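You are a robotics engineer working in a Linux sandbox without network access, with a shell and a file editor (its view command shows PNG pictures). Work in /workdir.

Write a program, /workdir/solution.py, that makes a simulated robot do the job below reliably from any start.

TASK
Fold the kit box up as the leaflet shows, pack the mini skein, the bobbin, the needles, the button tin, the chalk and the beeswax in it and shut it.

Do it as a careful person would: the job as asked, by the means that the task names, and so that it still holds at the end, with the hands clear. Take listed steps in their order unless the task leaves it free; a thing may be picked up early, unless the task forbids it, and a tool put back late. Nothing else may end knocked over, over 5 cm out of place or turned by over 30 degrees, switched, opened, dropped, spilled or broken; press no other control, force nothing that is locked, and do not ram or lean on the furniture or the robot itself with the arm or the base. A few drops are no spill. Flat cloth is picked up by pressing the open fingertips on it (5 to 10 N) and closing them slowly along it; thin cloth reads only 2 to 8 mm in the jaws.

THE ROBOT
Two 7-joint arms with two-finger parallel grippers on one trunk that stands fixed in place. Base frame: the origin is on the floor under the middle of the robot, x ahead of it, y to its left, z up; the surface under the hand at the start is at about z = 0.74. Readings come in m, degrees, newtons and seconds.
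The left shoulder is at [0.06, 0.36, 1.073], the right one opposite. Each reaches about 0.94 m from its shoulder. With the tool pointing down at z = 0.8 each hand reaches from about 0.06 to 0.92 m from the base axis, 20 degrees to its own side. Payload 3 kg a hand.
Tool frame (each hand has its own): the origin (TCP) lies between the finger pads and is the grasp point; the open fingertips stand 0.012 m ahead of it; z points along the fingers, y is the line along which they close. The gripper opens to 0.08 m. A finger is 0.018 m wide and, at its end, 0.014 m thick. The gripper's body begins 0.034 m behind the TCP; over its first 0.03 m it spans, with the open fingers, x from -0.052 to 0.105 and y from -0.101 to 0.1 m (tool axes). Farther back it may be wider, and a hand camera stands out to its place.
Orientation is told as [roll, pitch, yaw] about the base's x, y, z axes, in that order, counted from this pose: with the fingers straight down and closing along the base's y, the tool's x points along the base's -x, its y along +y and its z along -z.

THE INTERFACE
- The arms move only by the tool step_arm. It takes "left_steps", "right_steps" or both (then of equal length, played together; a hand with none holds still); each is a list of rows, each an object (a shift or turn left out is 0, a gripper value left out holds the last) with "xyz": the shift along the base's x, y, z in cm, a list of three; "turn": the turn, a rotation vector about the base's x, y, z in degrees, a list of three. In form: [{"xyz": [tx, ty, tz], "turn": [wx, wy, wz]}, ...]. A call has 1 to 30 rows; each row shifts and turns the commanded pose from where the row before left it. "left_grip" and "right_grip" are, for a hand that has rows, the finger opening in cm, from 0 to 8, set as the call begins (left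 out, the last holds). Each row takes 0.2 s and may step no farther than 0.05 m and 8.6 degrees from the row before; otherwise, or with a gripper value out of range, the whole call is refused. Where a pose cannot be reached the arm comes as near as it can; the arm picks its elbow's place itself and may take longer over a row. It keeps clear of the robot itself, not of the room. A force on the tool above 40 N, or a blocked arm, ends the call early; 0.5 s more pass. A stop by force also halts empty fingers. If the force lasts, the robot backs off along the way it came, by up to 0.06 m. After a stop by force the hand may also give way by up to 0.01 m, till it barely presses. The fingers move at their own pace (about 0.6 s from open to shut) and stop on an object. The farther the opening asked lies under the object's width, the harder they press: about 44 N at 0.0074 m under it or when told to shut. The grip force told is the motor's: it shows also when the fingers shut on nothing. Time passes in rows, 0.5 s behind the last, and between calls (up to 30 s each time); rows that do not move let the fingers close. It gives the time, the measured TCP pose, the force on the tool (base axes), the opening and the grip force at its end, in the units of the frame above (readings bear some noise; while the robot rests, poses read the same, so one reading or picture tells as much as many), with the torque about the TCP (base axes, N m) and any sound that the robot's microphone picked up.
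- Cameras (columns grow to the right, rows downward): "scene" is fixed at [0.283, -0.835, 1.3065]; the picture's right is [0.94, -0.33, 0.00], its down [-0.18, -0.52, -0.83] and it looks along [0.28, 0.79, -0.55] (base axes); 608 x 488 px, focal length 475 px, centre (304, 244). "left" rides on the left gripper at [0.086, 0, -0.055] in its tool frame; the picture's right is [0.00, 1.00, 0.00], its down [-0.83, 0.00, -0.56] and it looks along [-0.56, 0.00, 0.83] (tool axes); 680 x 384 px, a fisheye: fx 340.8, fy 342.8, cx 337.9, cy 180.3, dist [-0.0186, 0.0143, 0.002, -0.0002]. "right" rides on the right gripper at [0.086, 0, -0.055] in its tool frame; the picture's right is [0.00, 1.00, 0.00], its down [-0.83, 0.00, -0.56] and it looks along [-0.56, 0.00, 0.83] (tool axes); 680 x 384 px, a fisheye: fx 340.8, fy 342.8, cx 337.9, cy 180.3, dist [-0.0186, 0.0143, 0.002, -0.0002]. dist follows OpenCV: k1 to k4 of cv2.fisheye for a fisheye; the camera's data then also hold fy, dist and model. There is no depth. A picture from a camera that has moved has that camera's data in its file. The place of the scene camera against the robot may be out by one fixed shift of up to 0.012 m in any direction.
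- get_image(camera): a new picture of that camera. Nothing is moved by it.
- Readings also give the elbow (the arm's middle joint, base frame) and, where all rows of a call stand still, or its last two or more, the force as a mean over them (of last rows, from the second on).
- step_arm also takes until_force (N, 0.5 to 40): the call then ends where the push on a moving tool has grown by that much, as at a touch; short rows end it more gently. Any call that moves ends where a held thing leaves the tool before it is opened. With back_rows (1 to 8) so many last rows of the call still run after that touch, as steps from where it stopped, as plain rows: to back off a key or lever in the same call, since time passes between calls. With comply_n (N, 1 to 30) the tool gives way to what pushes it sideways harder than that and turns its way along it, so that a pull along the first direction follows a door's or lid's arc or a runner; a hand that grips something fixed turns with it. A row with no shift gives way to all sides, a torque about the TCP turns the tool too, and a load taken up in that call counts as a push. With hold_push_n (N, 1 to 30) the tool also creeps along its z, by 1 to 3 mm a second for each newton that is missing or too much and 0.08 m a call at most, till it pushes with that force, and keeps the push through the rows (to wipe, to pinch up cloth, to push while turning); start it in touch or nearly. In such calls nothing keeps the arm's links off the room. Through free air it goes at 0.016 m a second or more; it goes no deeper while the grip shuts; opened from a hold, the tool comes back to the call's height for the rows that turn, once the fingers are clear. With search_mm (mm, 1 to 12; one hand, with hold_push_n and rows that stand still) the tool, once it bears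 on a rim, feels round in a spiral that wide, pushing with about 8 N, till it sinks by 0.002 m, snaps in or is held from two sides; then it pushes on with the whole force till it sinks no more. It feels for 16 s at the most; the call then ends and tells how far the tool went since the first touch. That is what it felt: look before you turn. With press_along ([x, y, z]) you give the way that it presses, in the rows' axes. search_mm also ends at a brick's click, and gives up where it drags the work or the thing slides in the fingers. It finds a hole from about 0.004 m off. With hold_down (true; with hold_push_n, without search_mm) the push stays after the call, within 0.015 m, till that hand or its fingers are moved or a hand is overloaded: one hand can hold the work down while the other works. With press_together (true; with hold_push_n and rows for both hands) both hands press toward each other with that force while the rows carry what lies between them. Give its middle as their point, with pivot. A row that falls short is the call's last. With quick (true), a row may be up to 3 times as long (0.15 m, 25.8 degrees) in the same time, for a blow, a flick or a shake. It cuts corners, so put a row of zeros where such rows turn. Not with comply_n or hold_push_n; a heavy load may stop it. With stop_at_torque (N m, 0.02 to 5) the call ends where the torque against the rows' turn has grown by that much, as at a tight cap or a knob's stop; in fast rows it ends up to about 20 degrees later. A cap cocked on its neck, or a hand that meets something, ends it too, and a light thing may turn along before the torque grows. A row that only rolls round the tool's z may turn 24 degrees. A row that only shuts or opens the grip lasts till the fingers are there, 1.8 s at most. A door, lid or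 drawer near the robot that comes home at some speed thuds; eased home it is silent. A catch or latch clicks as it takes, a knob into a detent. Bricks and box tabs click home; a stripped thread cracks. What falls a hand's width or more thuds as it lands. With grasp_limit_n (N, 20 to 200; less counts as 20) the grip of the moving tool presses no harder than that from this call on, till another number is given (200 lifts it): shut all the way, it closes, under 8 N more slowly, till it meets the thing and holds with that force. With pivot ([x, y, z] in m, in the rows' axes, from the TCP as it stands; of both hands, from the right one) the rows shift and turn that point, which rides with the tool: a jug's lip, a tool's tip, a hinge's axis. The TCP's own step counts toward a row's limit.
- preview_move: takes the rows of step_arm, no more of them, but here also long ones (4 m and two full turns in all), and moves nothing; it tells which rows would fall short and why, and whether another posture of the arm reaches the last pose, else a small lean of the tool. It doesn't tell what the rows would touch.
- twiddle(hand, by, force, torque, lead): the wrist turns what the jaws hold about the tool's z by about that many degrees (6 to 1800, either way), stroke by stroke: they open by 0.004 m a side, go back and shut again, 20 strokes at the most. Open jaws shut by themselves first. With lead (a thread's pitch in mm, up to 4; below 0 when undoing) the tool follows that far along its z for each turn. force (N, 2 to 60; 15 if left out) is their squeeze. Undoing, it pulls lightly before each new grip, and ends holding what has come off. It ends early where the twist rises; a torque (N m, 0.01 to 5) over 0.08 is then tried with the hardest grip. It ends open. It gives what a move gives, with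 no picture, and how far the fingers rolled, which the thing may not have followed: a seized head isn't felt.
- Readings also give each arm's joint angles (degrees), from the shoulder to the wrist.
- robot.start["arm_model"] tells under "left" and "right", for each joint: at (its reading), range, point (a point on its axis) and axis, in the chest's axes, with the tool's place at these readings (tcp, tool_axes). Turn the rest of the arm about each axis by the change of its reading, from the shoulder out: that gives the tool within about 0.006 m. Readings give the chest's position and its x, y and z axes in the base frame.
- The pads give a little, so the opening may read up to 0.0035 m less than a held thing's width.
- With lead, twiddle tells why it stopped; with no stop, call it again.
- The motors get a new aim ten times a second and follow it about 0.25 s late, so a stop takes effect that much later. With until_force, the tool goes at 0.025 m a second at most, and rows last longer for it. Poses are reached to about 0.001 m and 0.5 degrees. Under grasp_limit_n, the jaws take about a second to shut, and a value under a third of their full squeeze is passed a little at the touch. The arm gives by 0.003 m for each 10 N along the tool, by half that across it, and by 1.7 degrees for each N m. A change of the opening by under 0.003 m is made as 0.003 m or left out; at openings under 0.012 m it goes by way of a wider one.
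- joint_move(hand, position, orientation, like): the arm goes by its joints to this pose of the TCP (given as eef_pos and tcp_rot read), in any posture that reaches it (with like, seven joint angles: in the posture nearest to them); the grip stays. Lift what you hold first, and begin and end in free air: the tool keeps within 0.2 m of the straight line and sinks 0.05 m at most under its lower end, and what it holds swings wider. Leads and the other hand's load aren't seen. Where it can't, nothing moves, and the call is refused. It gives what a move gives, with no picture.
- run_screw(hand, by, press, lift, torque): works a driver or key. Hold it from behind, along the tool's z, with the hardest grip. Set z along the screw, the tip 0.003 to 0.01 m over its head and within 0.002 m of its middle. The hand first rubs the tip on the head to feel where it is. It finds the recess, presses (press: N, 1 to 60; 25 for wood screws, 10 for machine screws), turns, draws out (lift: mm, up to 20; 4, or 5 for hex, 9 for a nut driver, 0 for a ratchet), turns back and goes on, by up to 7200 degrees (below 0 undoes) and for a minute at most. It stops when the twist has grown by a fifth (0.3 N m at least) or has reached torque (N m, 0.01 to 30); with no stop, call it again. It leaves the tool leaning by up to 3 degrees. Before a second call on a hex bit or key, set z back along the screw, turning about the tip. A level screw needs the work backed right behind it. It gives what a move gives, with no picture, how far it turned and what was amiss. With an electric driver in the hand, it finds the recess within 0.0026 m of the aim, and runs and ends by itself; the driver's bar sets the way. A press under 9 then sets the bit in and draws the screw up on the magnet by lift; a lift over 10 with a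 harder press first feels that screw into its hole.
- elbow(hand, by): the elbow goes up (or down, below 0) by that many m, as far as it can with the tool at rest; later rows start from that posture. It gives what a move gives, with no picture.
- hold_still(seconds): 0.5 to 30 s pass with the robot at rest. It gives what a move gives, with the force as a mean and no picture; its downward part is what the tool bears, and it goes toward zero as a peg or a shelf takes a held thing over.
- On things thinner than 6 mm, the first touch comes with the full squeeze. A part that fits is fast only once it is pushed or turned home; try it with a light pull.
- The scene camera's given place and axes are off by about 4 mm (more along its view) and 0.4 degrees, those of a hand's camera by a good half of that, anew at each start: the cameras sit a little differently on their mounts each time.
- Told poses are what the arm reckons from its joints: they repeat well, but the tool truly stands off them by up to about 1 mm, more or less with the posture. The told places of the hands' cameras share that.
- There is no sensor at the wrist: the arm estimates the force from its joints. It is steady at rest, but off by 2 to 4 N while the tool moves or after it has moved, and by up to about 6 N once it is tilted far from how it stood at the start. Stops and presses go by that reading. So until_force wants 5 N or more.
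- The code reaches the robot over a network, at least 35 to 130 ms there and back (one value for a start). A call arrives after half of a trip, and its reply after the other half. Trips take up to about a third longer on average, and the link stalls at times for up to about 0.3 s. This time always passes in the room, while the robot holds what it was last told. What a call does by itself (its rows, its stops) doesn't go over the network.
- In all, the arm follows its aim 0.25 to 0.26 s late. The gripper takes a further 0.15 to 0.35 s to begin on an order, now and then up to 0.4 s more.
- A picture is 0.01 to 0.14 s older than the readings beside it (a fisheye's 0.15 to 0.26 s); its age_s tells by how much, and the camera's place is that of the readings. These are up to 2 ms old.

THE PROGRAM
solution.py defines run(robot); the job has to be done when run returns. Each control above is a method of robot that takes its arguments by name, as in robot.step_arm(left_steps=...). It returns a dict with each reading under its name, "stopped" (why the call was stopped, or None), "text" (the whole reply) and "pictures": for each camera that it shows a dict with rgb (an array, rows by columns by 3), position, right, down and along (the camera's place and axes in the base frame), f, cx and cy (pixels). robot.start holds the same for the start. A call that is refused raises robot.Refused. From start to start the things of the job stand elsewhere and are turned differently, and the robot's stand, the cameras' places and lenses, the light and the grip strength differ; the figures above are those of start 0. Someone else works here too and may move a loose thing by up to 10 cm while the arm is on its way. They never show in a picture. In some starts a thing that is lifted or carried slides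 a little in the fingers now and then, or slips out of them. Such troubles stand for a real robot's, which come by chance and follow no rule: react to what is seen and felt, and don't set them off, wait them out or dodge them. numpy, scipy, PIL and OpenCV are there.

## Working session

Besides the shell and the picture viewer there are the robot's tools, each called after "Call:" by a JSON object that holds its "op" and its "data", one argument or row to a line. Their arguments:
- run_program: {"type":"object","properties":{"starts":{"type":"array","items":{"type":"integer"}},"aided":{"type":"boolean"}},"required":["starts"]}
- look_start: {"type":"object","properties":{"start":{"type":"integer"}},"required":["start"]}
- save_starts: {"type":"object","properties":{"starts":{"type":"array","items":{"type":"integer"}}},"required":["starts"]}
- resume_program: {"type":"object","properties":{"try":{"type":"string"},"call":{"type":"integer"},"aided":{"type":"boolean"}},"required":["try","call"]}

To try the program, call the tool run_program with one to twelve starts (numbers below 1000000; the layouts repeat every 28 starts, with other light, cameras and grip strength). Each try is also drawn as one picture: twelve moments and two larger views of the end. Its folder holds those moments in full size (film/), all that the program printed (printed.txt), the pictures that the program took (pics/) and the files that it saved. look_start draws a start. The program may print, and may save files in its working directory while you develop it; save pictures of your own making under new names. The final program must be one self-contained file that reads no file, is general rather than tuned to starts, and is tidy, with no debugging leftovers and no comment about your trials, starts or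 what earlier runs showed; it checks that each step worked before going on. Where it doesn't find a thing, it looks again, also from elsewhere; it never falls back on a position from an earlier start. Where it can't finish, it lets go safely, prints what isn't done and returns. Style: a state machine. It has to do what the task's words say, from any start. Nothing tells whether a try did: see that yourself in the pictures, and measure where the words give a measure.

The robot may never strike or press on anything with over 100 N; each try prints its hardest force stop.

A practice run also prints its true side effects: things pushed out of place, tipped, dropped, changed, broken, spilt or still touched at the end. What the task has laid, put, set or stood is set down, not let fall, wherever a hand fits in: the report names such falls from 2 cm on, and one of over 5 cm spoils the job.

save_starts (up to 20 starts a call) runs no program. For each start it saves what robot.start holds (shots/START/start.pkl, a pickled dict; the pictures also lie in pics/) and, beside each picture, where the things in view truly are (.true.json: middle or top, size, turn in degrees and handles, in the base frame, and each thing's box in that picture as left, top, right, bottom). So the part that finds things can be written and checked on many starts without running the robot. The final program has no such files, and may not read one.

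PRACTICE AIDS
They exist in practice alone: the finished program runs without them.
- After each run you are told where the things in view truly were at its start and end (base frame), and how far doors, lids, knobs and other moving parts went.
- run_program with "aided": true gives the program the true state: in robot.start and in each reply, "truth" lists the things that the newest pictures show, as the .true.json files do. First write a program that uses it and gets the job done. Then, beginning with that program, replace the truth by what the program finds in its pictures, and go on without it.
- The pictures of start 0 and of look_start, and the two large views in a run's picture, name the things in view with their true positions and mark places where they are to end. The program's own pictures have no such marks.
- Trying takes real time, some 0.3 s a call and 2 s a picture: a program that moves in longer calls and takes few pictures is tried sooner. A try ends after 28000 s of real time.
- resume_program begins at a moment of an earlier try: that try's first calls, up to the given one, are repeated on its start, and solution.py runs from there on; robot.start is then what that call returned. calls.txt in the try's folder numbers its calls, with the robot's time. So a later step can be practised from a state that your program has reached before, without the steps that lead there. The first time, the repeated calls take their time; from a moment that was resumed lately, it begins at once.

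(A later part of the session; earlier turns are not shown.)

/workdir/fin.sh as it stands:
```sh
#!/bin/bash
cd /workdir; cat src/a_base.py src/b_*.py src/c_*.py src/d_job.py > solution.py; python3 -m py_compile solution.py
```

```bash
cd /workdir && grep -E '==|squeeze|lift_edge|\*\*\*|STOP' runs/122*/log.txt | cut -c1-200
```

```text
=== fold_wings #274
   == track 0.5s #277 (0.418,0.021,0.9) q=1.00 err 1.1,-2.4,-0.1 RS=90 LS=91/90 RFE=90 LFE=90 RBE=90 LBE=90 FW=87/90 WT=87/87 IW=92/92 BW=2/2 RW=-0/1 LW=1/0 FL=49/47
532s #283 squeeze L -102,-260,3 F-21,2,4 s15 R 150,-261,4 F22,1,4 s-48 | -2,2 y0 t1 RW=1 LW=1
533s #284 squeeze L -102,-260,3 F-25,2,5 s15 R 149,-261,5 F27,3,3 s-48 | -2,1 y0 t1 LW=2
538s #285 lift_edge L -80,-262,31 F-9,-2,7 s26 | -5,2 y0 RW=68 BW=0
542s #286 lift_edge L -154,-260,5 F2,0,3 s5 R 150,-260,5 F-0,-1,4 s-49 | -3,1 y0 RW=32 LW=1 BW=1
=== fold_wings #293
   == track 0.2s #298 (0.418,0.021,1.1) q=1.00 err 0.7,-2.4,0.1 RS=90/89 LS=91/90 RFE=90 LFE=90 RBE=89/94 LBE=90/89 FW=86/90 WT=87/87 IW=92/92 BW=0/0 RW=96/95 LW=1/1 FL=49/47
582s #304 squeeze R 100,-262,4 F24,-0,3 s-60 L -107,-241,2 F-21,5,8 s9 | -1,1 y-0 RW=106
587s #305 lift_edge R 83,-261,31 F15,-2,10 s-57 | 0,1 y-0 RW=110 LW=55
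591s #306 lift_edge R 155,-259,6 F1,2,0 s-48 L -106,-240,1 F-1,-0,2 s8 | 1,4 y-0 RW=96 LW=25
=== fold_wings #313
   == track 0.2s #318 (0.419,0.022,1.3) q=0.99 err 0.5,-2.5,0.3 RS=90/89 LS=91/90 RFE=90 LFE=90 RBE=88/94 LBE=90/89 FW=86/90 WT=87/87 IW=92/92 BW=0/0 RW=96/95 LW=97/96 FL=49/47
   == track 0.3s #327 (0.434,-0.114,0.2) q=1.00 err 0.5,-1.6,0.2 RS=90/89 LS=91/90 RFE=90 LFE=90 RBE=88/93 LBE=89/89 FW=86/90 WT=86/86 IW=92/93 BW=0/0 RW=96/95 LW=97/96 FL=48/47
=== pack #327
*** stopped
*** END  | -0,2 y-0 WT=86 FL=47 FW=90 IW=93 LID=0 RW=95 LW=96 LS=90 BW=0 RS=89 RBE=93 LBE=89
```

```bash
cd /workdir && ./fin.sh && rm -rf src_123 && cp -r src src_123 && grep -c Dev solution.py
```

```text
0
```

Call:
{"op": "run_program", "data": {
  "starts": [212,213,214,215,216,217,218,219,220,221,222,223],
  "aided": false
}}

```text
start 212: the program ran to its end; ended at 903 s after 492 calls; force stops 1, the hardest at 44 N; side effects: none; picture: runs/123_start212/film.png
truly, at the start (base frame, m): kit box middle [0.701, -0.059, 0.741], turned -176.0 degrees; mini skein middle [0.614, 0.342, 0.75], turned -15.0 degrees; kit box inside top [0.701, -0.061, 0.743], turned -176.0 degrees; bobbin middle [0.695, 0.419, 0.75], turned -69.0 degrees; needles middle [0.535, 0.427, 0.748], turned -66.0 degrees; button tin middle [0.511, 0.162, 0.749], turned 176.0 degrees; chalk middle [0.663, 0.513, 0.748], turned 145.0 degrees; beeswax middle [0.519, 0.253, 0.748], turned 81.0 degrees; kit box right side middle [0.573, -0.069, 0.741], turned to 0.0 degrees (shut 90.0, open 0.0); kit box front wall middle [0.691, 0.074, 0.741], turned to -0.0 degrees (shut 90.0, open 0.0); kit box right front ear middle [0.563, 0.063, 0.741], turned to -0.0 degrees (shut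 90.0, open 0.0); kit box wall top middle [0.689, 0.103, 0.741], turned to -0.0 degrees (shut 90.0, open 0.0); kit box inner wall middle [0.687, 0.133, 0.741], turned to 0.0 degrees (shut 90.0, open 0.0); kit box left side middle [0.829, -0.05, 0.741], turned to 0.0 degrees (shut 90.0, open 0.0); kit box back wall middle [0.711, -0.192, 0.741], turned to -0.0 degrees (shut 90.0, open 0.0); kit box right back ear middle [0.584, -0.201, 0.741], turned to 0.0 degrees (shut 90.0, open 0.0)
truly, at the end (base frame, m): kit box middle [0.582, -0.055, 0.741], turned 175.0 degrees; mini skein middle [0.615, -0.114, 0.753], turned -5.0 degrees; kit box inside top [0.582, -0.057, 0.743], turned 175.0 degrees; bobbin middle [0.551, 0.019, 0.753], turned -78.0 degrees; needles middle [0.538, -0.097, 0.751], turned -6.0 degrees; button tin middle [0.546, -0.027, 0.752], turned 165.0 degrees; chalk middle [0.622, -0.046, 0.751], turned -5.0 degrees; beeswax middle [0.627, 0.01, 0.751], turned 56.0 degrees; kit box lid flap middle [0.554, -0.368, 0.916], turned to 48.2 degrees (shut 90.0, open 0.0); kit box lid middle [0.561, -0.286, 0.832], turned to 4.8 degrees (shut 90.0, open 0.0); kit box wall top middle [0.591, 0.048, 0.795], turned to 84.2 degrees (shut 90.0, open 0.0); kit box left lid wing middle [0.656, -0.285, 0.851], turned to 95.8 degrees (shut 90.0, open 0.0); kit box right lid wing middle [0.468, -0.268, 0.851], turned to 96.4 degrees (shut 90.0, open 0.0); kit box front wall middle [0.592, 0.051, 0.768], turned to 89.5 degrees (shut 90.0, open 0.0); kit box inner wall middle [0.591, 0.044, 0.769], turned to 95.0 degrees (shut 90.0, open 0.0); kit box right side middle [0.481, -0.046, 0.768], turned to 89.6 degrees (shut 90.0, open 0.0)
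truly, parts that move: kit box right side turns from 90 (shut) to 0 (open) degrees: 0 at the start, 0 to 147 on the way, 89.6 at the end; kit box front wall turns from 90 (shut) to 0 (open) degrees: -0 at the start, -0 to 90.8 on the way, 89.5 at the end; kit box right front ear turns from 90 (shut) to 0 (open) degrees: -0 at the start, -26.3 to 156.8 on the way, 89.6 at the end; kit box wall top turns from 90 (shut) to 0 (open) degrees: -0 at the start, -0 to 98.1 on the way, 84.2 at the end; kit box inner wall turns from 90 (shut) to 0 (open) degrees: 0 at the start, 0 to 109.4 on the way, 95 at the end; kit box left side turns from 90 (shut) to 0 (open) degrees: 0 at the start, 0 to 147.9 on the way, 89.6 at the end; kit box back wall turns from 90 (shut) to 0 (open) degrees: -0 at the start, -0.8 to 90.4 on the way, 55 at the end; kit box right back ear turns from 90 (shut) to 0 (open) degrees: 0 at the start, -26.7 to 159.6 on the way, 90.4 at the end
Setback while trying to fold the lid's wings: the left hand fell short
Setback while trying to fold the lid's wings: joint_move was refused: it found no way there; nothing moved
Setback while trying to shut the lid: stopped in row 11 (right hand): the force on the tool passed its limit at 44 N (the readings are from after the stop); the commanded pose is now the measured one
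Setback while trying to shut the lid: stopped in row 11 (right hand): the arm was blocked (forearm on something outside); the commanded pose is now the measured one
Setback while trying to shut the lid: stopped in row 11 (right hand): the arm was blocked (forearm on something outside); the commanded pose is now the measured one
Setback while trying to shut the lid: stopped in row 11 (right hand): the arm was blocked (forearm on something outside); the commanded pose is now the measured one
Setback while trying to shut the lid: stopped in row 11 (right hand): the arm was blocked (forearm on something outside); the commanded pose is now the measured one
Setback while trying to shut the lid: stopped in row 11 (right hand): the arm was blocked (forearm on something outside); the commanded pose is now the measured one
Setback while trying to shut the lid: stopped in row 11 (right hand): the arm was blocked (forearm on something outside); the commanded pose is now the measured one
Setback while trying to shut the lid: stopped in row 11 (right hand): the arm was blocked (forearm on something outside); the commanded pose is now the measured one
Setback while trying to shut the lid: stopped in row 11 (right hand): the arm was blocked (hand on something outside); the commanded pose is now the measured one
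Not done: shut the lid

start 213: the program ran to its end; ended at 785 s after 411 calls; force stops 1, the hardest at 40 N; side effects: none; picture: runs/123_start213/film.png
truly, at the start (base frame, m): kit box middle [0.39, -0.028, 0.741], turned 180.0 degrees; mini skein middle [0.378, 0.307, 0.75], turned -179.0 degrees; kit box inside top [0.39, -0.029, 0.743], turned 180.0 degrees; bobbin middle [0.335, 0.394, 0.75], turned 33.0 degrees; needles middle [0.418, 0.424, 0.748], turned 176.0 degrees; button tin middle [0.512, 0.305, 0.749], turned -69.0 degrees; chalk middle [0.543, 0.21, 0.748], turned -179.0 degrees; beeswax middle [0.298, 0.285, 0.748], turned 73.0 degrees; kit box front wall middle [0.391, 0.106, 0.741], turned to -0.0 degrees (shut 90.0, open 0.0); kit box wall top middle [0.391, 0.136, 0.741], turned to -0.0 degrees (shut 90.0, open 0.0); kit box inner wall middle [0.391, 0.165, 0.741], turned to 0.0 degrees (shut 90.0, open 0.0); kit box left front ear middle [0.519, 0.104, 0.741], turned to -0.0 degrees (shut 90.0, open 0.0); kit box left side middle [0.518, -0.028, 0.741], turned to 0.0 degrees (shut 90.0, open 0.0); kit box right front ear middle [0.263, 0.106, 0.741], turned to -0.0 degrees (shut 90.0, open 0.0); kit box right side middle [0.262, -0.027, 0.741], turned to 0.0 degrees (shut 90.0, open 0.0); kit box back wall middle [0.39, -0.161, 0.741], turned to -0.0 degrees (shut 90.0, open 0.0)
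truly, at the end (base frame, m): kit box wall top middle [0.416, -0.002, 0.795], turned to 86.7 degrees (shut 90.0, open 0.0); kit box front wall middle [0.416, 0.001, 0.768], turned to 89.5 degrees (shut 90.0, open 0.0); kit box inner wall middle [0.416, -0.006, 0.769], turned to 92.5 degrees (shut 90.0, open 0.0); kit box lid flap middle [0.416, -0.01, 0.769], turned to 86.6 degrees (shut 90.0, open 0.0); kit box lid middle [0.416, -0.113, 0.793], turned to 93.2 degrees (shut 90.0, open 0.0); kit box left side middle [0.517, -0.106, 0.768], turned to 89.7 degrees (shut 90.0, open 0.0); kit box right lid wing middle [0.321, -0.109, 0.772], turned to 95.9 degrees (shut 90.0, open 0.0); kit box right side middle [0.314, -0.106, 0.768], turned to 89.7 degrees (shut 90.0, open 0.0); kit box back wall middle [0.416, -0.213, 0.768], turned to 87.7 degrees (shut 90.0, open 0.0); kit box leaflet middle [0.737, -0.126, 0.873], turned -85.0 degrees
truly, parts that move: kit box front wall turns from 90 (shut) to 0 (open) degrees: -0 at the start, -0 to 90.8 on the way, 89.5 at the end; kit box wall top turns from 90 (shut) to 0 (open) degrees: -0 at the start, -0.1 to 97.8 on the way, 86.7 at the end; kit box inner wall turns from 90 (shut) to 0 (open) degrees: 0 at the start, 0 to 109 on the way, 92.5 at the end; kit box left front ear turns from 90 (shut) to 0 (open) degrees: -0 at the start, -26.1 to 157.3 on the way, 89.6 at the end; kit box left side turns from 90 (shut) to 0 (open) degrees: 0 at the start, 0 to 147 on the way, 89.7 at the end; kit box right front ear turns from 90 (shut) to 0 (open) degrees: -0 at the start, -26.2 to 160.4 on the way, 89.6 at the end; kit box right side turns from 90 (shut) to 0 (open) degrees: 0 at the start, -0.1 to 147 on the way, 89.7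 at the end; kit box back wall turns from 90 (shut) to 0 (open) degrees: -0 at the start, -0.3 to 90.5 on the way, 87.7 at the end
Setback while trying to fold the side walls up: stopped in row 10 (left hand): the force on the tool passed its limit at 40 N (the readings are from after the stop); the commanded pose is now the measured one
Setback while trying to pack the things: stopped (left hand): the held thing left the tool; the commanded pose is now the measured one
The box is folded, packed and shut.

start 214: the program ran to its end; ended at 784 s after 403 calls; force stops 0; side effects: none; picture: runs/123_start214/film.png
truly, at the start (base frame, m): kit box middle [0.464, -0.003, 0.741], turned 172.0 degrees; mini skein middle [0.528, 0.268, 0.75], turned 24.0 degrees; kit box inside top [0.464, -0.005, 0.743], turned 172.0 degrees; bobbin middle [0.305, 0.244, 0.75], turned 66.0 degrees; needles middle [0.429, 0.327, 0.748], turned -67.0 degrees; button tin middle [0.344, 0.39, 0.749], turned 2.0 degrees; chalk middle [0.572, 0.404, 0.748], turned 1.0 degrees; beeswax middle [0.636, 0.257, 0.748], turned -100.0 degrees; kit box leaflet middle [0.796, 0.005, 0.873], turned -95.0 degrees; kit box left front ear middle [0.61, 0.11, 0.741], turned to -0.0 degrees (shut 90.0, open 0.0); kit box left side middle [0.591, -0.021, 0.741], turned to 0.0 degrees (shut 90.0, open 0.0); kit box front wall middle [0.483, 0.129, 0.741], turned to -0.0 degrees (shut 90.0, open 0.0); kit box wall top middle [0.488, 0.158, 0.741], turned to -0.0 degrees (shut 90.0, open 0.0); kit box inner wall middle [0.492, 0.187, 0.741], turned to 0.0 degrees (shut 90.0, open 0.0); kit box left back ear middle [0.572, -0.153, 0.741], turned to 0.0 degrees (shut 90.0, open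 0.0); kit box back wall middle [0.445, -0.135, 0.741], turned to -0.0 degrees (shut 90.0, open 0.0)
truly, at the end (base frame, m): kit box wall top middle [0.479, -0.007, 0.795], turned to 84.9 degrees (shut 90.0, open 0.0); kit box front wall middle [0.479, -0.004, 0.768], turned to 89.5 degrees (shut 90.0, open 0.0); kit box inner wall middle [0.479, -0.011, 0.769], turned to 94.3 degrees (shut 90.0, open 0.0); kit box lid middle [0.478, -0.118, 0.791], turned to 93.9 degrees (shut 90.0, open 0.0); kit box right lid wing middle [0.383, -0.114, 0.77], turned to 95.8 degrees (shut 90.0, open 0.0); kit box left side middle [0.58, -0.112, 0.768], turned to 89.9 degrees (shut 90.0, open 0.0); kit box right side middle [0.376, -0.11, 0.768], turned to 89.6 degrees (shut 90.0, open 0.0); kit box back wall middle [0.477, -0.219, 0.768], turned to 87.8 degrees (shut 90.0, open 0.0); kit box leaflet middle [0.796, 0.005, 0.873], turned -95.0 degrees; drilled block middle [0.395, -0.785, 0.752], turned -90.0 degrees
truly, parts that move: kit box left front ear turns from 90 (shut) to 0 (open) degrees: -0 at the start, -27.8 to 159.4 on the way, 89.6 at the end; kit box left side turns from 90 (shut) to 0 (open) degrees: 0 at the start, -0.3 to 148 on the way, 89.9 at the end; kit box front wall turns from 90 (shut) to 0 (open) degrees: -0 at the start, -0 to 90.9 on the way, 89.5 at the end; kit box wall top turns from 90 (shut) to 0 (open) degrees: -0 at the start, -0 to 97.7 on the way, 84.9 at the end; kit box inner wall turns from 90 (shut) to 0 (open) degrees: 0 at the start, 0 to 108.9 on the way, 94.3 at the end; kit box left back ear turns from 90 (shut) to 0 (open) degrees: 0 at the start, -28 to 157.8 on the way, 90.2 at the end; kit box back wall turns from 90 (shut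) to 0 (open) degrees: -0 at the start, -0.5 to 90.5 on the way, 87.8 at the end; kit box right front ear turns from 90 (shut) to 0 (open) degrees: -0 at the start, -25.8 to 160.2 on the way, 89.6 at the end
Setback while trying to fold the side walls up: the edge slipped off the pad
The box is folded, packed and shut.

start 215: the program ran to its end; ended at 859 s after 458 calls; force stops 0; side effects: none; picture: runs/123_start215/film.png
truly, at the start (base frame, m): kit box middle [0.595, -0.058, 0.741], turned -160.0 degrees; mini skein middle [0.781, 0.396, 0.75], turned 177.0 degrees; kit box inside top [0.596, -0.06, 0.743], turned -160.0 degrees; bobbin middle [0.627, 0.273, 0.75], turned -10.0 degrees; needles middle [0.594, 0.364, 0.748], turned -174.0 degrees; button tin middle [0.565, 0.217, 0.749], turned 0.0 degrees; chalk middle [0.714, 0.273, 0.748], turned 66.0 degrees; beeswax middle [0.635, 0.462, 0.748], turned 19.0 degrees; kit box back wall middle [0.64, -0.184, 0.741], turned to -0.0 degrees (shut 90.0, open 0.0); kit box left back ear middle [0.76, -0.14, 0.741], turned to 0.0 degrees (shut 90.0, open 0.0); kit box left side middle [0.716, -0.015, 0.741], turned to 0.0 degrees (shut 90.0, open 0.0); kit box leaflet middle [0.904, 0.027, 0.873], turned -90.0 degrees; kit box right back ear middle [0.519, -0.226, 0.741], turned to 0.0 degrees (shut 90.0, open 0.0); kit box right side middle [0.474, -0.101, 0.741], turned to 0.0 degrees (shut 90.0, open 0.0); kit box lid middle [0.683, -0.305, 0.741], turned to 0.0 degrees (shut 90.0, open 0.0); kit box inner wall middle [0.531, 0.123, 0.741], turned to 0.0 degrees (shut 90.0, open 0.0)
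truly, at the end (base frame, m): kit box wall top middle [0.57, -0.006, 0.795], turned to 85.9 degrees (shut 90.0, open 0.0); kit box front wall middle [0.57, -0.003, 0.768], turned to 89.5 degrees (shut 90.0, open 0.0); kit box inner wall middle [0.57, -0.01, 0.769], turned to 93.3 degrees (shut 90.0, open 0.0); kit box lid flap middle [0.57, -0.015, 0.769], turned to 86.5 degrees (shut 90.0, open 0.0); kit box lid middle [0.569, -0.117, 0.793], turned to 93.3 degrees (shut 90.0, open 0.0); kit box right lid wing middle [0.474, -0.114, 0.772], turned to 95.1 degrees (shut 90.0, open 0.0); kit box left side middle [0.671, -0.11, 0.768], turned to 89.5 degrees (shut 90.0, open 0.0); kit box right side middle [0.468, -0.11, 0.768], turned to 89.8 degrees (shut 90.0, open 0.0); kit box back wall middle [0.569, -0.218, 0.768], turned to 87.7 degrees (shut 90.0, open 0.0); kit box leaflet middle [0.904, 0.027, 0.873], turned -90.0 degrees
truly, parts that move: kit box back wall turns from 90 (shut) to 0 (open) degrees: -0 at the start, -0.5 to 90.5 on the way, 87.7 at the end; kit box left back ear turns from 90 (shut) to 0 (open) degrees: 0 at the start, -25.8 to 157.2 on the way, 89.5 at the end; kit box left side turns from 90 (shut) to 0 (open) degrees: 0 at the start, 0 to 146.7 on the way, 89.5 at the end; kit box right back ear turns from 90 (shut) to 0 (open) degrees: 0 at the start, -25.7 to 157.6 on the way, 89.5 at the end; kit box right side turns from 90 (shut) to 0 (open) degrees: 0 at the start, 0 to 146.7 on the way, 89.8 at the end; kit box lid turns from 90 (shut) to 0 (open) degrees: 0 at the start, -2.1 to 93.3 on the way, 93.3 at the end; kit box inner wall turns from 90 (shut) to 0 (open) degrees: 0 at the start, 0 to 110.4 on the way, 93.3 at the end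; kit box front wall turns from 90 (shut) to 0 (open) degrees: -0 at the start, -0 to 90.7 on the way, 89.5 at the end
Setback while trying to pack the things: stopped in row 9 (left hand): the held thing left the tool; the commanded pose is now the measured one
Setback while trying to pack the things: the thing is not squarely in the jaws
Setback while trying to pack the things: stopped in row 7 (left hand): the held thing left the tool; the commanded pose is now the measured one
Setback while trying to pack the things: the beeswax is not where it was
The box is folded, packed and shut.

start 216: the program ran to its end; ended at 737 s after 387 calls; force stops 0; side effects: none; picture: runs/123_start216/film.png
truly, at the start (base frame, m): kit box middle [0.415, -0.021, 0.741], turned -172.0 degrees; mini skein middle [0.332, 0.289, 0.75], turned -69.0 degrees; kit box inside top [0.415, -0.023, 0.743], turned -172.0 degrees; bobbin middle [0.385, 0.375, 0.75], turned 47.0 degrees; needles middle [0.476, 0.441, 0.748], turned 114.0 degrees; button tin middle [0.569, 0.345, 0.749], turned 179.0 degrees; chalk middle [0.451, 0.277, 0.748], turned -157.0 degrees; beeswax middle [0.638, 0.348, 0.748], turned -105.0 degrees; kit box leaflet middle [0.742, -0.041, 0.873], turned -80.0 degrees; kit box left side middle [0.542, -0.003, 0.741], turned to 0.0 degrees (shut 90.0, open 0.0); kit box left back ear middle [0.56, -0.135, 0.741], turned to 0.0 degrees (shut 90.0, open 0.0); kit box left front ear middle [0.523, 0.128, 0.741], turned to -0.0 degrees (shut 90.0, open 0.0); kit box back wall middle [0.433, -0.153, 0.741], turned to -0.0 degrees (shut 90.0, open 0.0); kit box front wall middle [0.396, 0.111, 0.741], turned to -0.0 degrees (shut 90.0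, open 0.0); kit box left lid wing middle [0.568, -0.267, 0.741], turned to 0.0 degrees (shut 90.0, open 0.0); kit box inner wall middle [0.388, 0.17, 0.741], turned to 0.0 degrees (shut 90.0, open 0.0)
truly, at the end (base frame, m): kit box middle [0.413, -0.111, 0.741], turned 179.0 degrees; kit box wall top middle [0.414, -0.007, 0.795], turned to 86.1 degrees (shut 90.0, open 0.0); kit box front wall middle [0.414, -0.004, 0.768], turned to 89.5 degrees (shut 90.0, open 0.0); kit box inner wall middle [0.414, -0.011, 0.769], turned to 93.1 degrees (shut 90.0, open 0.0); kit box lid flap middle [0.414, -0.016, 0.77], turned to 86.7 degrees (shut 90.0, open 0.0); kit box lid middle [0.413, -0.118, 0.793], turned to 93.1 degrees (shut 90.0, open 0.0); kit box left side middle [0.514, -0.112, 0.768], turned to 89.9 degrees (shut 90.0, open 0.0); kit box right side middle [0.311, -0.11, 0.768], turned to 89.6 degrees (shut 90.0, open 0.0); kit box back wall middle [0.412, -0.219, 0.768], turned to 87.7 degrees (shut 90.0, open 0.0); kit box leaflet middle [0.742, -0.041, 0.873], turned -80.0 degrees
truly, parts that move: kit box left side turns from 90 (shut) to 0 (open) degrees: 0 at the start, 0 to 146.8 on the way, 89.9 at the end; kit box left back ear turns from 90 (shut) to 0 (open) degrees: 0 at the start, -26.3 to 160.6 on the way, 89.5 at the end; kit box left front ear turns from 90 (shut) to 0 (open) degrees: -0 at the start, -25.9 to 157 on the way, 89.6 at the end; kit box back wall turns from 90 (shut) to 0 (open) degrees: -0 at the start, -0.5 to 90.5 on the way, 87.7 at the end; kit box front wall turns from 90 (shut) to 0 (open) degrees: -0 at the start, -0 to 90.8 on the way, 89.5 at the end; kit box left lid wing turns from 90 (shut) to 0 (open) degrees: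 0 at the start, 0 to 163 on the way, 95.7 at the end; kit box inner wall turns from 90 (shut) to 0 (open) degrees: 0 at the start, -0.1 to 108.7 on the way, 93.1 at the end; kit box wall top turns from 90 (shut) to 0 (open) degrees: -0 at the start, -0.1 to 97.9 on the way, 86.1 at the end
The box is folded, packed and shut.

start 217: the program ran to its end; ended at 816 s after 444 calls; force stops 1, the hardest at 40 N; side effects: none; picture: runs/123_start217/film.png
truly, at the start (base frame, m): kit box middle [0.527, -0.071, 0.741], turned 149.0 degrees; mini skein middle [0.645, 0.201, 0.75], turned -42.0 degrees; kit box inside top [0.526, -0.073, 0.743], turned 149.0 degrees; bobbin middle [0.549, 0.224, 0.75], turned -114.0 degrees; needles middle [0.622, 0.387, 0.748], turned -151.0 degrees; button tin middle [0.38, 0.26, 0.749], turned -7.0 degrees; chalk middle [0.448, 0.303, 0.748], turned -175.0 degrees; beeswax middle [0.474, 0.233, 0.748], turned -13.0 degrees; kit box right side middle [0.417, -0.005, 0.741], turned to 0.0 degrees (shut 90.0, open 0.0); kit box right back ear middle [0.349, -0.118, 0.741], turned to 0.0 degrees (shut 90.0, open 0.0); kit box back wall middle [0.458, -0.185, 0.741], turned to -0.0 degrees (shut 90.0, open 0.0); kit box right front ear middle [0.486, 0.108, 0.741], turned to -0.0 degrees (shut 90.0, open 0.0); kit box front wall middle [0.596, 0.043, 0.741], turned to -0.0 degrees (shut 90.0, open 0.0); kit box wall top middle [0.611, 0.068, 0.741], turned to -0.0 degrees (shut 90.0, open 0.0); kit box right lid wing middle [0.289, -0.237, 0.741], turned to 0.0 degrees (shut 90.0, open 0.0); kit box left side middle [0.636, -0.138, 0.741], turned to 0.0 degrees (shut 90.0, open 0.0)
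truly, at the end (base frame, m): kit box wall top middle [0.499, -0.006, 0.795], turned to 86.5 degrees (shut 90.0, open 0.0); kit box front wall middle [0.499, -0.003, 0.768], turned to 89.5 degrees (shut 90.0, open 0.0); kit box inner wall middle [0.499, -0.01, 0.769], turned to 92.7 degrees (shut 90.0, open 0.0); kit box lid flap middle [0.499, -0.014, 0.769], turned to 86.5 degrees (shut 90.0, open 0.0); kit box lid middle [0.498, -0.117, 0.793], turned to 93.3 degrees (shut 90.0, open 0.0); kit box right lid wing middle [0.403, -0.113, 0.772], turned to 95.3 degrees (shut 90.0, open 0.0); kit box left side middle [0.6, -0.11, 0.768], turned to 89.8 degrees (shut 90.0, open 0.0); kit box right side middle [0.396, -0.109, 0.768], turned to 89.5 degrees (shut 90.0, open 0.0); kit box back wall middle [0.497, -0.217, 0.768], turned to 87.7 degrees (shut 90.0, open 0.0); kit box leaflet middle [0.876, -0.016, 0.873], turned -99.0 degrees
truly, parts that move: kit box right side turns from 90 (shut) to 0 (open) degrees: 0 at the start, 0 to 147.1 on the way, 89.5 at the end; kit box right back ear turns from 90 (shut) to 0 (open) degrees: 0 at the start, -26.7 to 159.1 on the way, 89.8 at the end; kit box back wall turns from 90 (shut) to 0 (open) degrees: -0 at the start, -0.6 to 90.5 on the way, 87.7 at the end; kit box right front ear turns from 90 (shut) to 0 (open) degrees: -0 at the start, -26.3 to 160.2 on the way, 89.6 at the end; kit box front wall turns from 90 (shut) to 0 (open) degrees: -0 at the start, -0 to 90.8 on the way, 89.5 at the end; kit box wall top turns from 90 (shut) to 0 (open) degrees: -0 at the start, -0 to 97.8 on the way, 86.5 at the end; kit box right lid wing turns from 90 (shut) to 0 (open) degrees: 0 at the start, 0 to 164 on the way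, 95.3 at the end; kit box left side turns from 90 (shut) to 0 (open) degrees: 0 at the start, -0.1 to 147.8 on the way, 89.8 at the end
Setback while trying to lay the flat box where the hands can work on it: stopped in row 6 (right hand): the force on the tool passed its limit at 40 N (the readings are from after the stop); the commanded pose is now the measured one
Setback while trying to fold the side walls up: the edge slipped off the pad
Setback while trying to pack the things: the thing is not squarely in the jaws
The box is folded, packed and shut.

start 218: the program ran to its end; ended at 828 s after 444 calls; force stops 1, the hardest at 40 N; side effects: none; picture: runs/123_start218/film.png
truly, at the start (base frame, m): kit box middle [0.589, -0.073, 0.741], turned 150.0 degrees; mini skein middle [0.679, 0.216, 0.75], turned 99.0 degrees; kit box inside top [0.588, -0.074, 0.743], turned 150.0 degrees; bobbin middle [0.534, 0.284, 0.75], turned -110.0 degrees; needles middle [0.718, 0.306, 0.748], turned 50.0 degrees; button tin middle [0.438, 0.313, 0.749], turned 103.0 degrees; chalk middle [0.492, 0.182, 0.748], turned 56.0 degrees; beeswax middle [0.638, 0.378, 0.748], turned -61.0 degrees; kit box right side middle [0.478, -0.009, 0.741], turned to 0.0 degrees (shut 90.0, open 0.0); kit box right back ear middle [0.413, -0.125, 0.741], turned to 0.0 degrees (shut 90.0, open 0.0); kit box back wall middle [0.524, -0.189, 0.741], turned to -0.0 degrees (shut 90.0, open 0.0); kit box right front ear middle [0.543, 0.106, 0.741], turned to -0.0 degrees (shut 90.0, open 0.0); kit box front wall middle [0.655, 0.043, 0.741], turned to -0.0 degrees (shut 90.0, open 0.0); kit box left side middle [0.701, -0.136, 0.741], turned to 0.0 degrees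 (shut 90.0, open 0.0); kit box left back ear middle [0.635, -0.251, 0.741], turned to 0.0 degrees (shut 90.0, open 0.0); kit box lid middle [0.46, -0.3, 0.741], turned to 0.0 degrees (shut 90.0, open 0.0)
truly, at the end (base frame, m): kit box wall top middle [0.514, -0.005, 0.795], turned to 85.8 degrees (shut 90.0, open 0.0); kit box front wall middle [0.514, -0.001, 0.768], turned to 89.5 degrees (shut 90.0, open 0.0); kit box inner wall middle [0.514, -0.009, 0.769], turned to 93.4 degrees (shut 90.0, open 0.0); kit box lid middle [0.514, -0.115, 0.791], turned to 94.0 degrees (shut 90.0, open 0.0); kit box right lid wing middle [0.419, -0.112, 0.77], turned to 96.4 degrees (shut 90.0, open 0.0); kit box left side middle [0.616, -0.109, 0.768], turned to 89.7 degrees (shut 90.0, open 0.0); kit box right side middle [0.412, -0.108, 0.768], turned to 89.7 degrees (shut 90.0, open 0.0); kit box back wall middle [0.514, -0.216, 0.768], turned to 87.8 degrees (shut 90.0, open 0.0); kit box leaflet middle [0.936, 0.02, 0.873], turned -90.0 degrees
truly, parts that move: kit box right side turns from 90 (shut) to 0 (open) degrees: 0 at the start, 0 to 147.5 on the way, 89.7 at the end; kit box right back ear turns from 90 (shut) to 0 (open) degrees: 0 at the start, -27.7 to 160.1 on the way, 89.8 at the end; kit box back wall turns from 90 (shut) to 0 (open) degrees: -0 at the start, -0.7 to 90.5 on the way, 87.8 at the end; kit box right front ear turns from 90 (shut) to 0 (open) degrees: -0 at the start, -27.4 to 159.8 on the way, 89.6 at the end; kit box front wall turns from 90 (shut) to 0 (open) degrees: -0 at the start, -0.1 to 90.8 on the way, 89.5 at the end; kit box left side turns from 90 (shut) to 0 (open) degrees: 0 at the start, 0 to 147.3 on the way, 89.7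 at the end; kit box left back ear turns from 90 (shut) to 0 (open) degrees: 0 at the start, -27.5 to 157.8 on the way, 89.8 at the end; kit box lid turns from 90 (shut) to 0 (open) degrees: 0 at the start, -2.8 to 94 on the way, 94 at the end
Setback while trying to lay the flat box where the hands can work on it: stopped in row 12 (right hand): the force on the tool passed its limit at 40 N (the readings are from after the stop); the commanded pose is now the measured one
Setback while trying to pack the things: stopped in row 8 (left hand): the held thing left the tool; the commanded pose is now the measured one
Setback while trying to pack the things: stopped (left hand): the held thing left the tool; the commanded pose is now the measured one
The box is folded, packed and shut.

start 219: the program ran to its end; ended at 729 s after 382 calls; force stops 0; side effects: none; picture: runs/123_start219/film.png
truly, at the start (base frame, m): kit box middle [0.535, -0.03, 0.741], turned 167.0 degrees; mini skein middle [0.723, 0.301, 0.75], turned -145.0 degrees; kit box inside top [0.534, -0.032, 0.743], turned 167.0 degrees; bobbin middle [0.551, 0.267, 0.75], turned -128.0 degrees; needles middle [0.802, 0.283, 0.748], turned 24.0 degrees; button tin middle [0.433, 0.227, 0.749], turned 158.0 degrees; chalk middle [0.69, 0.204, 0.748], turned -132.0 degrees; beeswax middle [0.612, 0.264, 0.748], turned -93.0 degrees; kit box right side middle [0.41, -0.002, 0.741], turned to 0.0 degrees (shut 90.0, open 0.0); kit box right back ear middle [0.381, -0.132, 0.741], turned to 0.0 degrees (shut 90.0, open 0.0); kit box back wall middle [0.506, -0.16, 0.741], turned to -0.0 degrees (shut 90.0, open 0.0); kit box right front ear middle [0.439, 0.127, 0.741],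 turned to -0.0 degrees (shut 90.0, open 0.0); kit box front wall middle [0.564, 0.1, 0.741], turned to -0.0 degrees (shut 90.0, open 0.0); kit box right lid wing middle [0.362, -0.263, 0.741], turned to 0.0 degrees (shut 90.0, open 0.0); kit box wall top middle [0.57, 0.129, 0.741], turned to -0.0 degrees (shut 90.0, open 0.0); kit box lid middle [0.478, -0.285, 0.741], turned to 0.0 degrees (shut 90.0, open 0.0)
truly, at the end (base frame, m): kit box wall top middle [0.517, -0.006, 0.795], turned to 87.1 degrees (shut 90.0, open 0.0); kit box front wall middle [0.517, -0.003, 0.768], turned to 89.5 degrees (shut 90.0, open 0.0); kit box inner wall middle [0.517, -0.01, 0.769], turned to 92.1 degrees (shut 90.0, open 0.0); kit box lid middle [0.517, -0.117, 0.792], turned to 93.8 degrees (shut 90.0, open 0.0); kit box right lid wing middle [0.422, -0.113, 0.771], turned to 97.4 degrees (shut 90.0, open 0.0); kit box left side middle [0.619, -0.11, 0.768], turned to 89.6 degrees (shut 90.0, open 0.0); kit box right side middle [0.415, -0.109, 0.768], turned to 89.8 degrees (shut 90.0, open 0.0); kit box back wall middle [0.516, -0.217, 0.768], turned to 87.8 degrees (shut 90.0, open 0.0); kit box leaflet middle [0.881, -0.107, 0.873], turned -82.0 degrees
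truly, parts that move: kit box right side turns from 90 (shut) to 0 (open) degrees: 0 at the start, 0 to 148 on the way, 89.8 at the end; kit box right back ear turns from 90 (shut) to 0 (open) degrees: 0 at the start, -28.2 to 156.7 on the way, 89.7 at the end; kit box back wall turns from 90 (shut) to 0 (open) degrees: -0 at the start, -0.7 to 90.5 on the way, 87.8 at the end; kit box right front ear turns from 90 (shut) to 0 (open) degrees: -0 at the start, -27.8 to 162 on the way, 89.6 at the end; kit box front wall turns from 90 (shut) to 0 (open) degrees: -0 at the start, -0.3 to 90.8 on the way, 89.5 at the end; kit box right lid wing turns from 90 (shut) to 0 (open) degrees: 0 at the start, 0 to 165.3 on the way, 97.4 at the end; kit box wall top turns from 90 (shut) to 0 (open) degrees: -0 at the start, -0 to 98 on the way, 87.1 at the end; kit box lid turns from 90 (shut) to 0 (open) degrees: 0 at the start, -0.6 to 93.8 on the way, 93.8 at the end
The box is folded, packed and shut.

start 220: the program ran to its end; ended at 785 s after 400 calls; force stops 0; side effects: none; picture: runs/123_start220/film.png
truly, at the start (base frame, m): kit box middle [0.449, 0.038, 0.741], turned -177.0 degrees; mini skein middle [0.5, 0.329, 0.75], turned -112.0 degrees; kit box inside top [0.449, 0.036, 0.743], turned -177.0 degrees; bobbin middle [0.285, 0.255, 0.75], turned -25.0 degrees; needles middle [0.49, 0.413, 0.748], turned -105.0 degrees; button tin middle [0.362, 0.356, 0.749], turned -148.0 degrees; chalk middle [0.639, 0.312, 0.748], turned 98.0 degrees; beeswax middle [0.472, 0.505, 0.748], turned -56.0 degrees; kit box right side middle [0.321, 0.032, 0.741], turned to 0.0 degrees (shut 90.0, open 0.0); kit box front wall middle [0.443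, 0.171, 0.741], turned to -0.0 degrees (shut 90.0, open 0.0); kit box right front ear middle [0.315, 0.164, 0.741], turned to -0.0 degrees (shut 90.0, open 0.0); kit box wall top middle [0.441, 0.201, 0.741], turned to -0.0 degrees (shut 90.0, open 0.0); kit box inner wall middle [0.44, 0.23, 0.741], turned to 0.0 degrees (shut 90.0, open 0.0); kit box back wall middle [0.456, -0.095, 0.741], turned to -0.0 degrees (shut 90.0, open 0.0); kit box left side middle [0.577, 0.044, 0.741], turned to 0.0 degrees (shut 90.0, open 0.0); kit box right back ear middle [0.328, -0.101, 0.741], turned to 0.0 degrees (shut 90.0, open 0.0)
truly, at the end (base frame, m): kit box middle [0.466, -0.106, 0.741], turned -180.0 degrees; kit box wall top middle [0.466, -0.002, 0.795], turned to 86.5 degrees (shut 90.0, open 0.0); kit box front wall middle [0.466, 0.001, 0.768], turned to 89.5 degrees (shut 90.0, open 0.0); kit box inner wall middle [0.466, -0.006, 0.769], turned to 92.7 degrees (shut 90.0, open 0.0); kit box lid middle [0.466, -0.113, 0.791], turned to 94.0 degrees (shut 90.0, open 0.0); kit box right lid wing middle [0.371, -0.11, 0.77], turned to 95.1 degrees (shut 90.0, open 0.0); kit box left side middle [0.568, -0.106, 0.768], turned to 89.8 degrees (shut 90.0, open 0.0); kit box right side middle [0.364, -0.106, 0.768], turned to 89.6 degrees (shut 90.0, open 0.0); kit box back wall middle [0.466, -0.214, 0.768], turned to 87.9 degrees (shut 90.0, open 0.0); kit box leaflet middle [0.773, 0.033, 0.873], turned -89.0 degrees
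truly, parts that move: kit box right side turns from 90 (shut) to 0 (open) degrees: 0 at the start, 0 to 147.8 on the way, 89.6 at the end; kit box front wall turns from 90 (shut) to 0 (open) degrees: -0 at the start, -0 to 90.8 on the way, 89.5 at the end; kit box right front ear turns from 90 (shut) to 0 (open) degrees: -0 at the start, -27.8 to 158.5 on the way, 89.6 at the end; kit box wall top turns from 90 (shut) to 0 (open) degrees: -0 at the start, -0 to 98 on the way, 86.5 at the end; kit box inner wall turns from 90 (shut) to 0 (open) degrees: 0 at the start, 0 to 109.2 on the way, 92.7 at the end; kit box back wall turns from 90 (shut) to 0 (open) degrees: -0 at the start, -0.3 to 90.5 on the way, 87.9 at the end; kit box left side turns from 90 (shut) to 0 (open) degrees: 0 at the start, 0 to 147.7 on the way, 89.8 at the end; kit box right back ear turns from 90 (shut) to 0 (open) degrees: 0 at the start, -27.8 to 161.1 on the way, 91.5 at the end
The box is folded, packed and shut.

start 221: the program ran to its end; ended at 789 s after 412 calls; force stops 1, the hardest at 40 N; side effects: none; picture: runs/123_start221/film.png
truly, at the start (base frame, m): kit box middle [0.549, -0.07, 0.741], turned 165.0 degrees; mini skein middle [0.564, 0.227, 0.75], turned -119.0 degrees; kit box inside top [0.548, -0.071, 0.743], turned 165.0 degrees; bobbin middle [0.676, 0.189, 0.75], turned 175.0 degrees; needles middle [0.423, 0.205, 0.748], turned -175.0 degrees; button tin middle [0.493, 0.368, 0.749], turned 17.0 degrees; chalk middle [0.569, 0.376, 0.748], turned 39.0 degrees; beeswax middle [0.478, 0.201, 0.748], turned 122.0 degrees; kit box left side middle [0.673, -0.102, 0.741], turned to 0.0 degrees (shut 90.0, open 0.0); kit box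 left back ear middle [0.639, -0.23, 0.741], turned to 0.0 degrees (shut 90.0, open 0.0); kit box back wall middle [0.515, -0.198, 0.741], turned to -0.0 degrees (shut 90.0, open 0.0); kit box left front ear middle [0.706, 0.026, 0.741], turned to -0.0 degrees (shut 90.0, open 0.0); kit box front wall middle [0.583, 0.059, 0.741], turned to -0.0 degrees (shut 90.0, open 0.0); kit box left lid wing middle [0.595, -0.356, 0.741], turned to 0.0 degrees (shut 90.0, open 0.0); kit box right side middle [0.425, -0.037, 0.741], turned to 0.0 degrees (shut 90.0, open 0.0); kit box lid middle [0.482, -0.322, 0.741], turned to 0.0 degrees (shut 90.0, open 0.0)
truly, at the end (base frame, m): kit box middle [0.517, -0.11, 0.741], turned -180.0 degrees; kit box wall top middle [0.516, -0.007, 0.795], turned to 86.0 degrees (shut 90.0, open 0.0); kit box front wall middle [0.516, -0.003, 0.768], turned to 89.5 degrees (shut 90.0, open 0.0); kit box inner wall middle [0.516, -0.011, 0.769], turned to 93.2 degrees (shut 90.0, open 0.0); kit box lid flap middle [0.516, -0.015, 0.771], turned to 87.0 degrees (shut 90.0, open 0.0); kit box lid middle [0.517, -0.117, 0.794], turned to 92.8 degrees (shut 90.0, open 0.0); kit box left side middle [0.618, -0.11, 0.768], turned to 89.7 degrees (shut 90.0, open 0.0); kit box right side middle [0.415, -0.11, 0.768], turned to 89.8 degrees (shut 90.0, open 0.0); kit box back wall middle [0.517, -0.218, 0.768], turned to 87.7 degrees (shut 90.0, open 0.0); kit box leaflet middle [0.936, 0.003, 0.873], turned -88.0 degrees
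truly, parts that move: kit box left side turns from 90 (shut) to 0 (open) degrees: 0 at the start, 0 to 148 on the way, 89.7 at the end; kit box left back ear turns from 90 (shut) to 0 (open) degrees: 0 at the start, -28 to 158.6 on the way, 89.5 at the end; kit box back wall turns from 90 (shut) to 0 (open) degrees: -0 at the start, -0.7 to 90.5 on the way, 87.7 at the end; kit box left front ear turns from 90 (shut) to 0 (open) degrees: -0 at the start, -27.8 to 159.3 on the way, 89.6 at the end; kit box front wall turns from 90 (shut) to 0 (open) degrees: -0 at the start, -0 to 90.8 on the way, 89.5 at the end; kit box left lid wing turns from 90 (shut) to 0 (open) degrees: 0 at the start, 0 to 163.3 on the way, 96.1 at the end; kit box right side turns from 90 (shut) to 0 (open) degrees: 0 at the start, 0 to 148 on the way, 89.8 at the end; kit box lid turns from 90 (shut) to 0 (open) degrees: 0 at the start, -1.4 to 92.8 on the way, 92.8 at the end
Setback while trying to fold the side walls up: stopped in row 21 (left hand): the force on the tool passed its limit at 40 N (the readings are from after the stop); the commanded pose is now the measured one
Setback while trying to pack the things: the thing is not squarely in the jaws
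The box is folded, packed and shut.

start 222: the program ran to its end; ended at 759 s after 383 calls; force stops 0; side effects: none; picture: runs/123_start222/film.png
truly, at the start (base frame, m): kit box middle [0.454, -0.079, 0.741], turned -168.0 degrees; mini skein middle [0.541, 0.215, 0.75], turned -102.0 degrees; kit box inside top [0.455, -0.08, 0.743], turned -168.0 degrees; bobbin middle [0.437, 0.364, 0.75], turned 9.0 degrees; needles middle [0.336, 0.238, 0.748], turned 169.0 degrees; button tin middle [0.334, 0.327, 0.749], turned 171.0 degrees; chalk middle [0.527, 0.308, 0.748], turned 89.0 degrees; beeswax middle [0.67, 0.344, 0.748], turned 146.0 degrees; kit box left front ear middle [0.551, 0.078, 0.741], turned to -0.0 degrees (shut 90.0, open 0.0); kit box left side middle [0.579, -0.051, 0.741], turned to 0.0 degrees (shut 90.0, open 0.0); kit box leaflet middle [0.767, 0.072, 0.873], turned -85.0 degrees; kit box front wall middle [0.426, 0.052, 0.741], turned to -0.0 degrees (shut 90.0, open 0.0); kit box wall top middle [0.419, 0.081, 0.741], turned to -0.0 degrees (shut 90.0, open 0.0); kit box inner wall middle [0.413, 0.109, 0.741], turned to 0.0 degrees (shut 90.0, open 0.0); kit box left back ear middle [0.608, -0.18, 0.741], turned to 0.0 degrees (shut 90.0, open 0.0); kit box back wall middle [0.483, -0.209, 0.741], turned to -0.0 degrees (shut 90.0, open 0.0)
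truly, at the end (base frame, m): kit box wall top middle [0.461, -0.006, 0.795], turned to 86.1 degrees (shut 90.0, open 0.0); kit box front wall middle [0.461, -0.003, 0.768], turned to 89.5 degrees (shut 90.0, open 0.0); kit box inner wall middle [0.461, -0.01, 0.769], turned to 93.1 degrees (shut 90.0, open 0.0); kit box lid middle [0.46, -0.116, 0.792], turned to 93.6 degrees (shut 90.0, open 0.0); kit box right lid wing middle [0.365, -0.113, 0.77], turned to 96.5 degrees (shut 90.0, open 0.0); kit box left side middle [0.561, -0.11, 0.768], turned to 89.9 degrees (shut 90.0, open 0.0); kit box right side middle [0.358, -0.109, 0.768], turned to 89.5 degrees (shut 90.0, open 0.0); kit box back wall middle [0.459, -0.217, 0.768], turned to 88.1 degrees (shut 90.0, open 0.0); kit box leaflet middle [0.767, 0.072, 0.873], turned -85.0 degrees; cot spindle middle [0.42, -0.768, 0.806], turned -180.0 degrees; cot spindle middle [0.37, -0.768, 0.806], turned -180.0 degrees; headboard middle [0.545, -0.837, 0.802], turned -90.0 degrees; drilled block middle [0.395, -0.835, 0.752], turned -90.0 degrees
truly, parts that move: kit box left front ear turns from 90 (shut) to 0 (open) degrees: -0 at the start, -27.8 to 159.8 on the way, 89.6 at the end; kit box left side turns from 90 (shut) to 0 (open) degrees: 0 at the start, 0 to 147.8 on the way, 89.9 at the end; kit box front wall turns from 90 (shut) to 0 (open) degrees: -0 at the start, -0 to 90.7 on the way, 89.5 at the end; kit box wall top turns from 90 (shut) to 0 (open) degrees: -0 at the start, -0.1 to 97.9 on the way, 86.1 at the end; kit box inner wall turns from 90 (shut) to 0 (open) degrees: 0 at the start, 0 to 109.1 on the way, 93.1 at the end; kit box left back ear turns from 90 (shut) to 0 (open) degrees: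 0 at the start, -27.8 to 157.2 on the way, 90.4 at the end; kit box back wall turns from 90 (shut) to 0 (open) degrees: -0 at the start, -0.4 to 90.5 on the way, 88.1 at the end; kit box right side turns from 90 (shut) to 0 (open) degrees: 0 at the start, 0 to 147.9 on the way, 89.5 at the end
The box is folded, packed and shut.

start 223: the program ran to its end; ended at 750 s after 393 calls; force stops 0; side effects: none; picture: runs/123_start223/film.png
truly, at the start (base frame, m): kit box middle [0.506, -0.125, 0.741], turned 167.0 degrees; mini skein middle [0.549, 0.172, 0.75], turned 115.0 degrees; kit box inside top [0.506, -0.127, 0.743], turned 167.0 degrees; bobbin middle [0.393, 0.387, 0.75], turned -99.0 degrees; needles middle [0.541, 0.363, 0.748], turned -139.0 degrees; button tin middle [0.346, 0.453, 0.749], turned -157.0 degrees; chalk middle [0.382, 0.273, 0.748], turned 135.0 degrees; beeswax middle [0.399, 0.169, 0.748], turned 170.0 degrees; kit box front wall middle [0.537, 0.005, 0.741], turned to -0.0 degrees (shut 90.0, open 0.0); kit box right side middle [0.382, -0.096, 0.741], turned to 0.0 degrees (shut 90.0, open 0.0); kit box wall top middle [0.544, 0.034, 0.741], turned to -0.0 degrees (shut 90.0, open 0.0); kit box right front ear middle [0.412, 0.033, 0.741], turned to -0.0 degrees (shut 90.0, open 0.0); kit box inner wall middle [0.551, 0.062, 0.741], turned to 0.0 degrees (shut 90.0, open 0.0); kit box left side middle [0.631, -0.155, 0.741], turned to 0.0 degrees (shut 90.0, open 0.0); kit box back wall middle [0.476, -0.255, 0.741], turned to -0.0 degrees (shut 90.0, open 0.0); kit box left front ear middle [0.661, -0.026, 0.741], turned to -0.0 degrees (shut 90.0, open 0.0)
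truly, at the end (base frame, m): kit box middle [0.499, -0.109, 0.741], turned 180.0 degrees; kit box wall top middle [0.499, -0.005, 0.795], turned to 85.2 degrees (shut 90.0, open 0.0); kit box front wall middle [0.499, -0.002, 0.768], turned to 89.5 degrees (shut 90.0, open 0.0); kit box inner wall middle [0.499, -0.009, 0.769], turned to 94.0 degrees (shut 90.0, open 0.0); kit box lid flap middle [0.499, -0.014, 0.769], turned to 86.5 degrees (shut 90.0, open 0.0); kit box lid middle [0.499, -0.116, 0.793], turned to 93.3 degrees (shut 90.0, open 0.0); kit box right lid wing middle [0.404, -0.113, 0.772], turned to 95.6 degrees (shut 90.0, open 0.0); kit box right side middle [0.397, -0.109, 0.768], turned to 89.7 degrees (shut 90.0, open 0.0); kit box left side middle [0.6, -0.109, 0.768], turned to 89.8 degrees (shut 90.0, open 0.0); kit box back wall middle [0.499, -0.217, 0.768], turned to 87.7 degrees (shut 90.0, open 0.0); cot spindle middle [0.47, -0.768, 0.806], turned 180.0 degrees; cot spindle middle [0.42, -0.768, 0.806], turned 180.0 degrees; kit box leaflet middle [0.842, -0.022, 0.873], turned -92.0 degrees; drilled block middle [0.445, -0.835, 0.752], turned -90.0 degrees
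truly, parts that move: kit box front wall turns from 90 (shut) to 0 (open) degrees: -0 at the start, -0 to 90.9 on the way, 89.5 at the end; kit box right side turns from 90 (shut) to 0 (open) degrees: 0 at the start, 0 to 146.1 on the way, 89.7 at the end; kit box wall top turns from 90 (shut) to 0 (open) degrees: -0 at the start, -0 to 97.4 on the way, 85.2 at the end; kit box right front ear turns from 90 (shut) to 0 (open) degrees: -0 at the start, -23.4 to 161.3 on the way, 89.6 at the end; kit box inner wall turns from 90 (shut) to 0 (open) degrees: 0 at the start, 0 to 108.7 on the way, 94 at the end; kit box left side turns from 90 (shut) to 0 (open) degrees: 0 at the start, 0 to 146.1 on the way, 89.8 at the end; kit box back wall turns from 90 (shut) to 0 (open) degrees: -0 at the start, -0.8 to 90.5 on the way, 87.7 at the end; kit box left front ear turns from 90 (shut) to 0 (open) degrees: -0 at the start, -23.6 to 157.9 on the way, 89.6 at the end
The box is folded, packed and shut.
```

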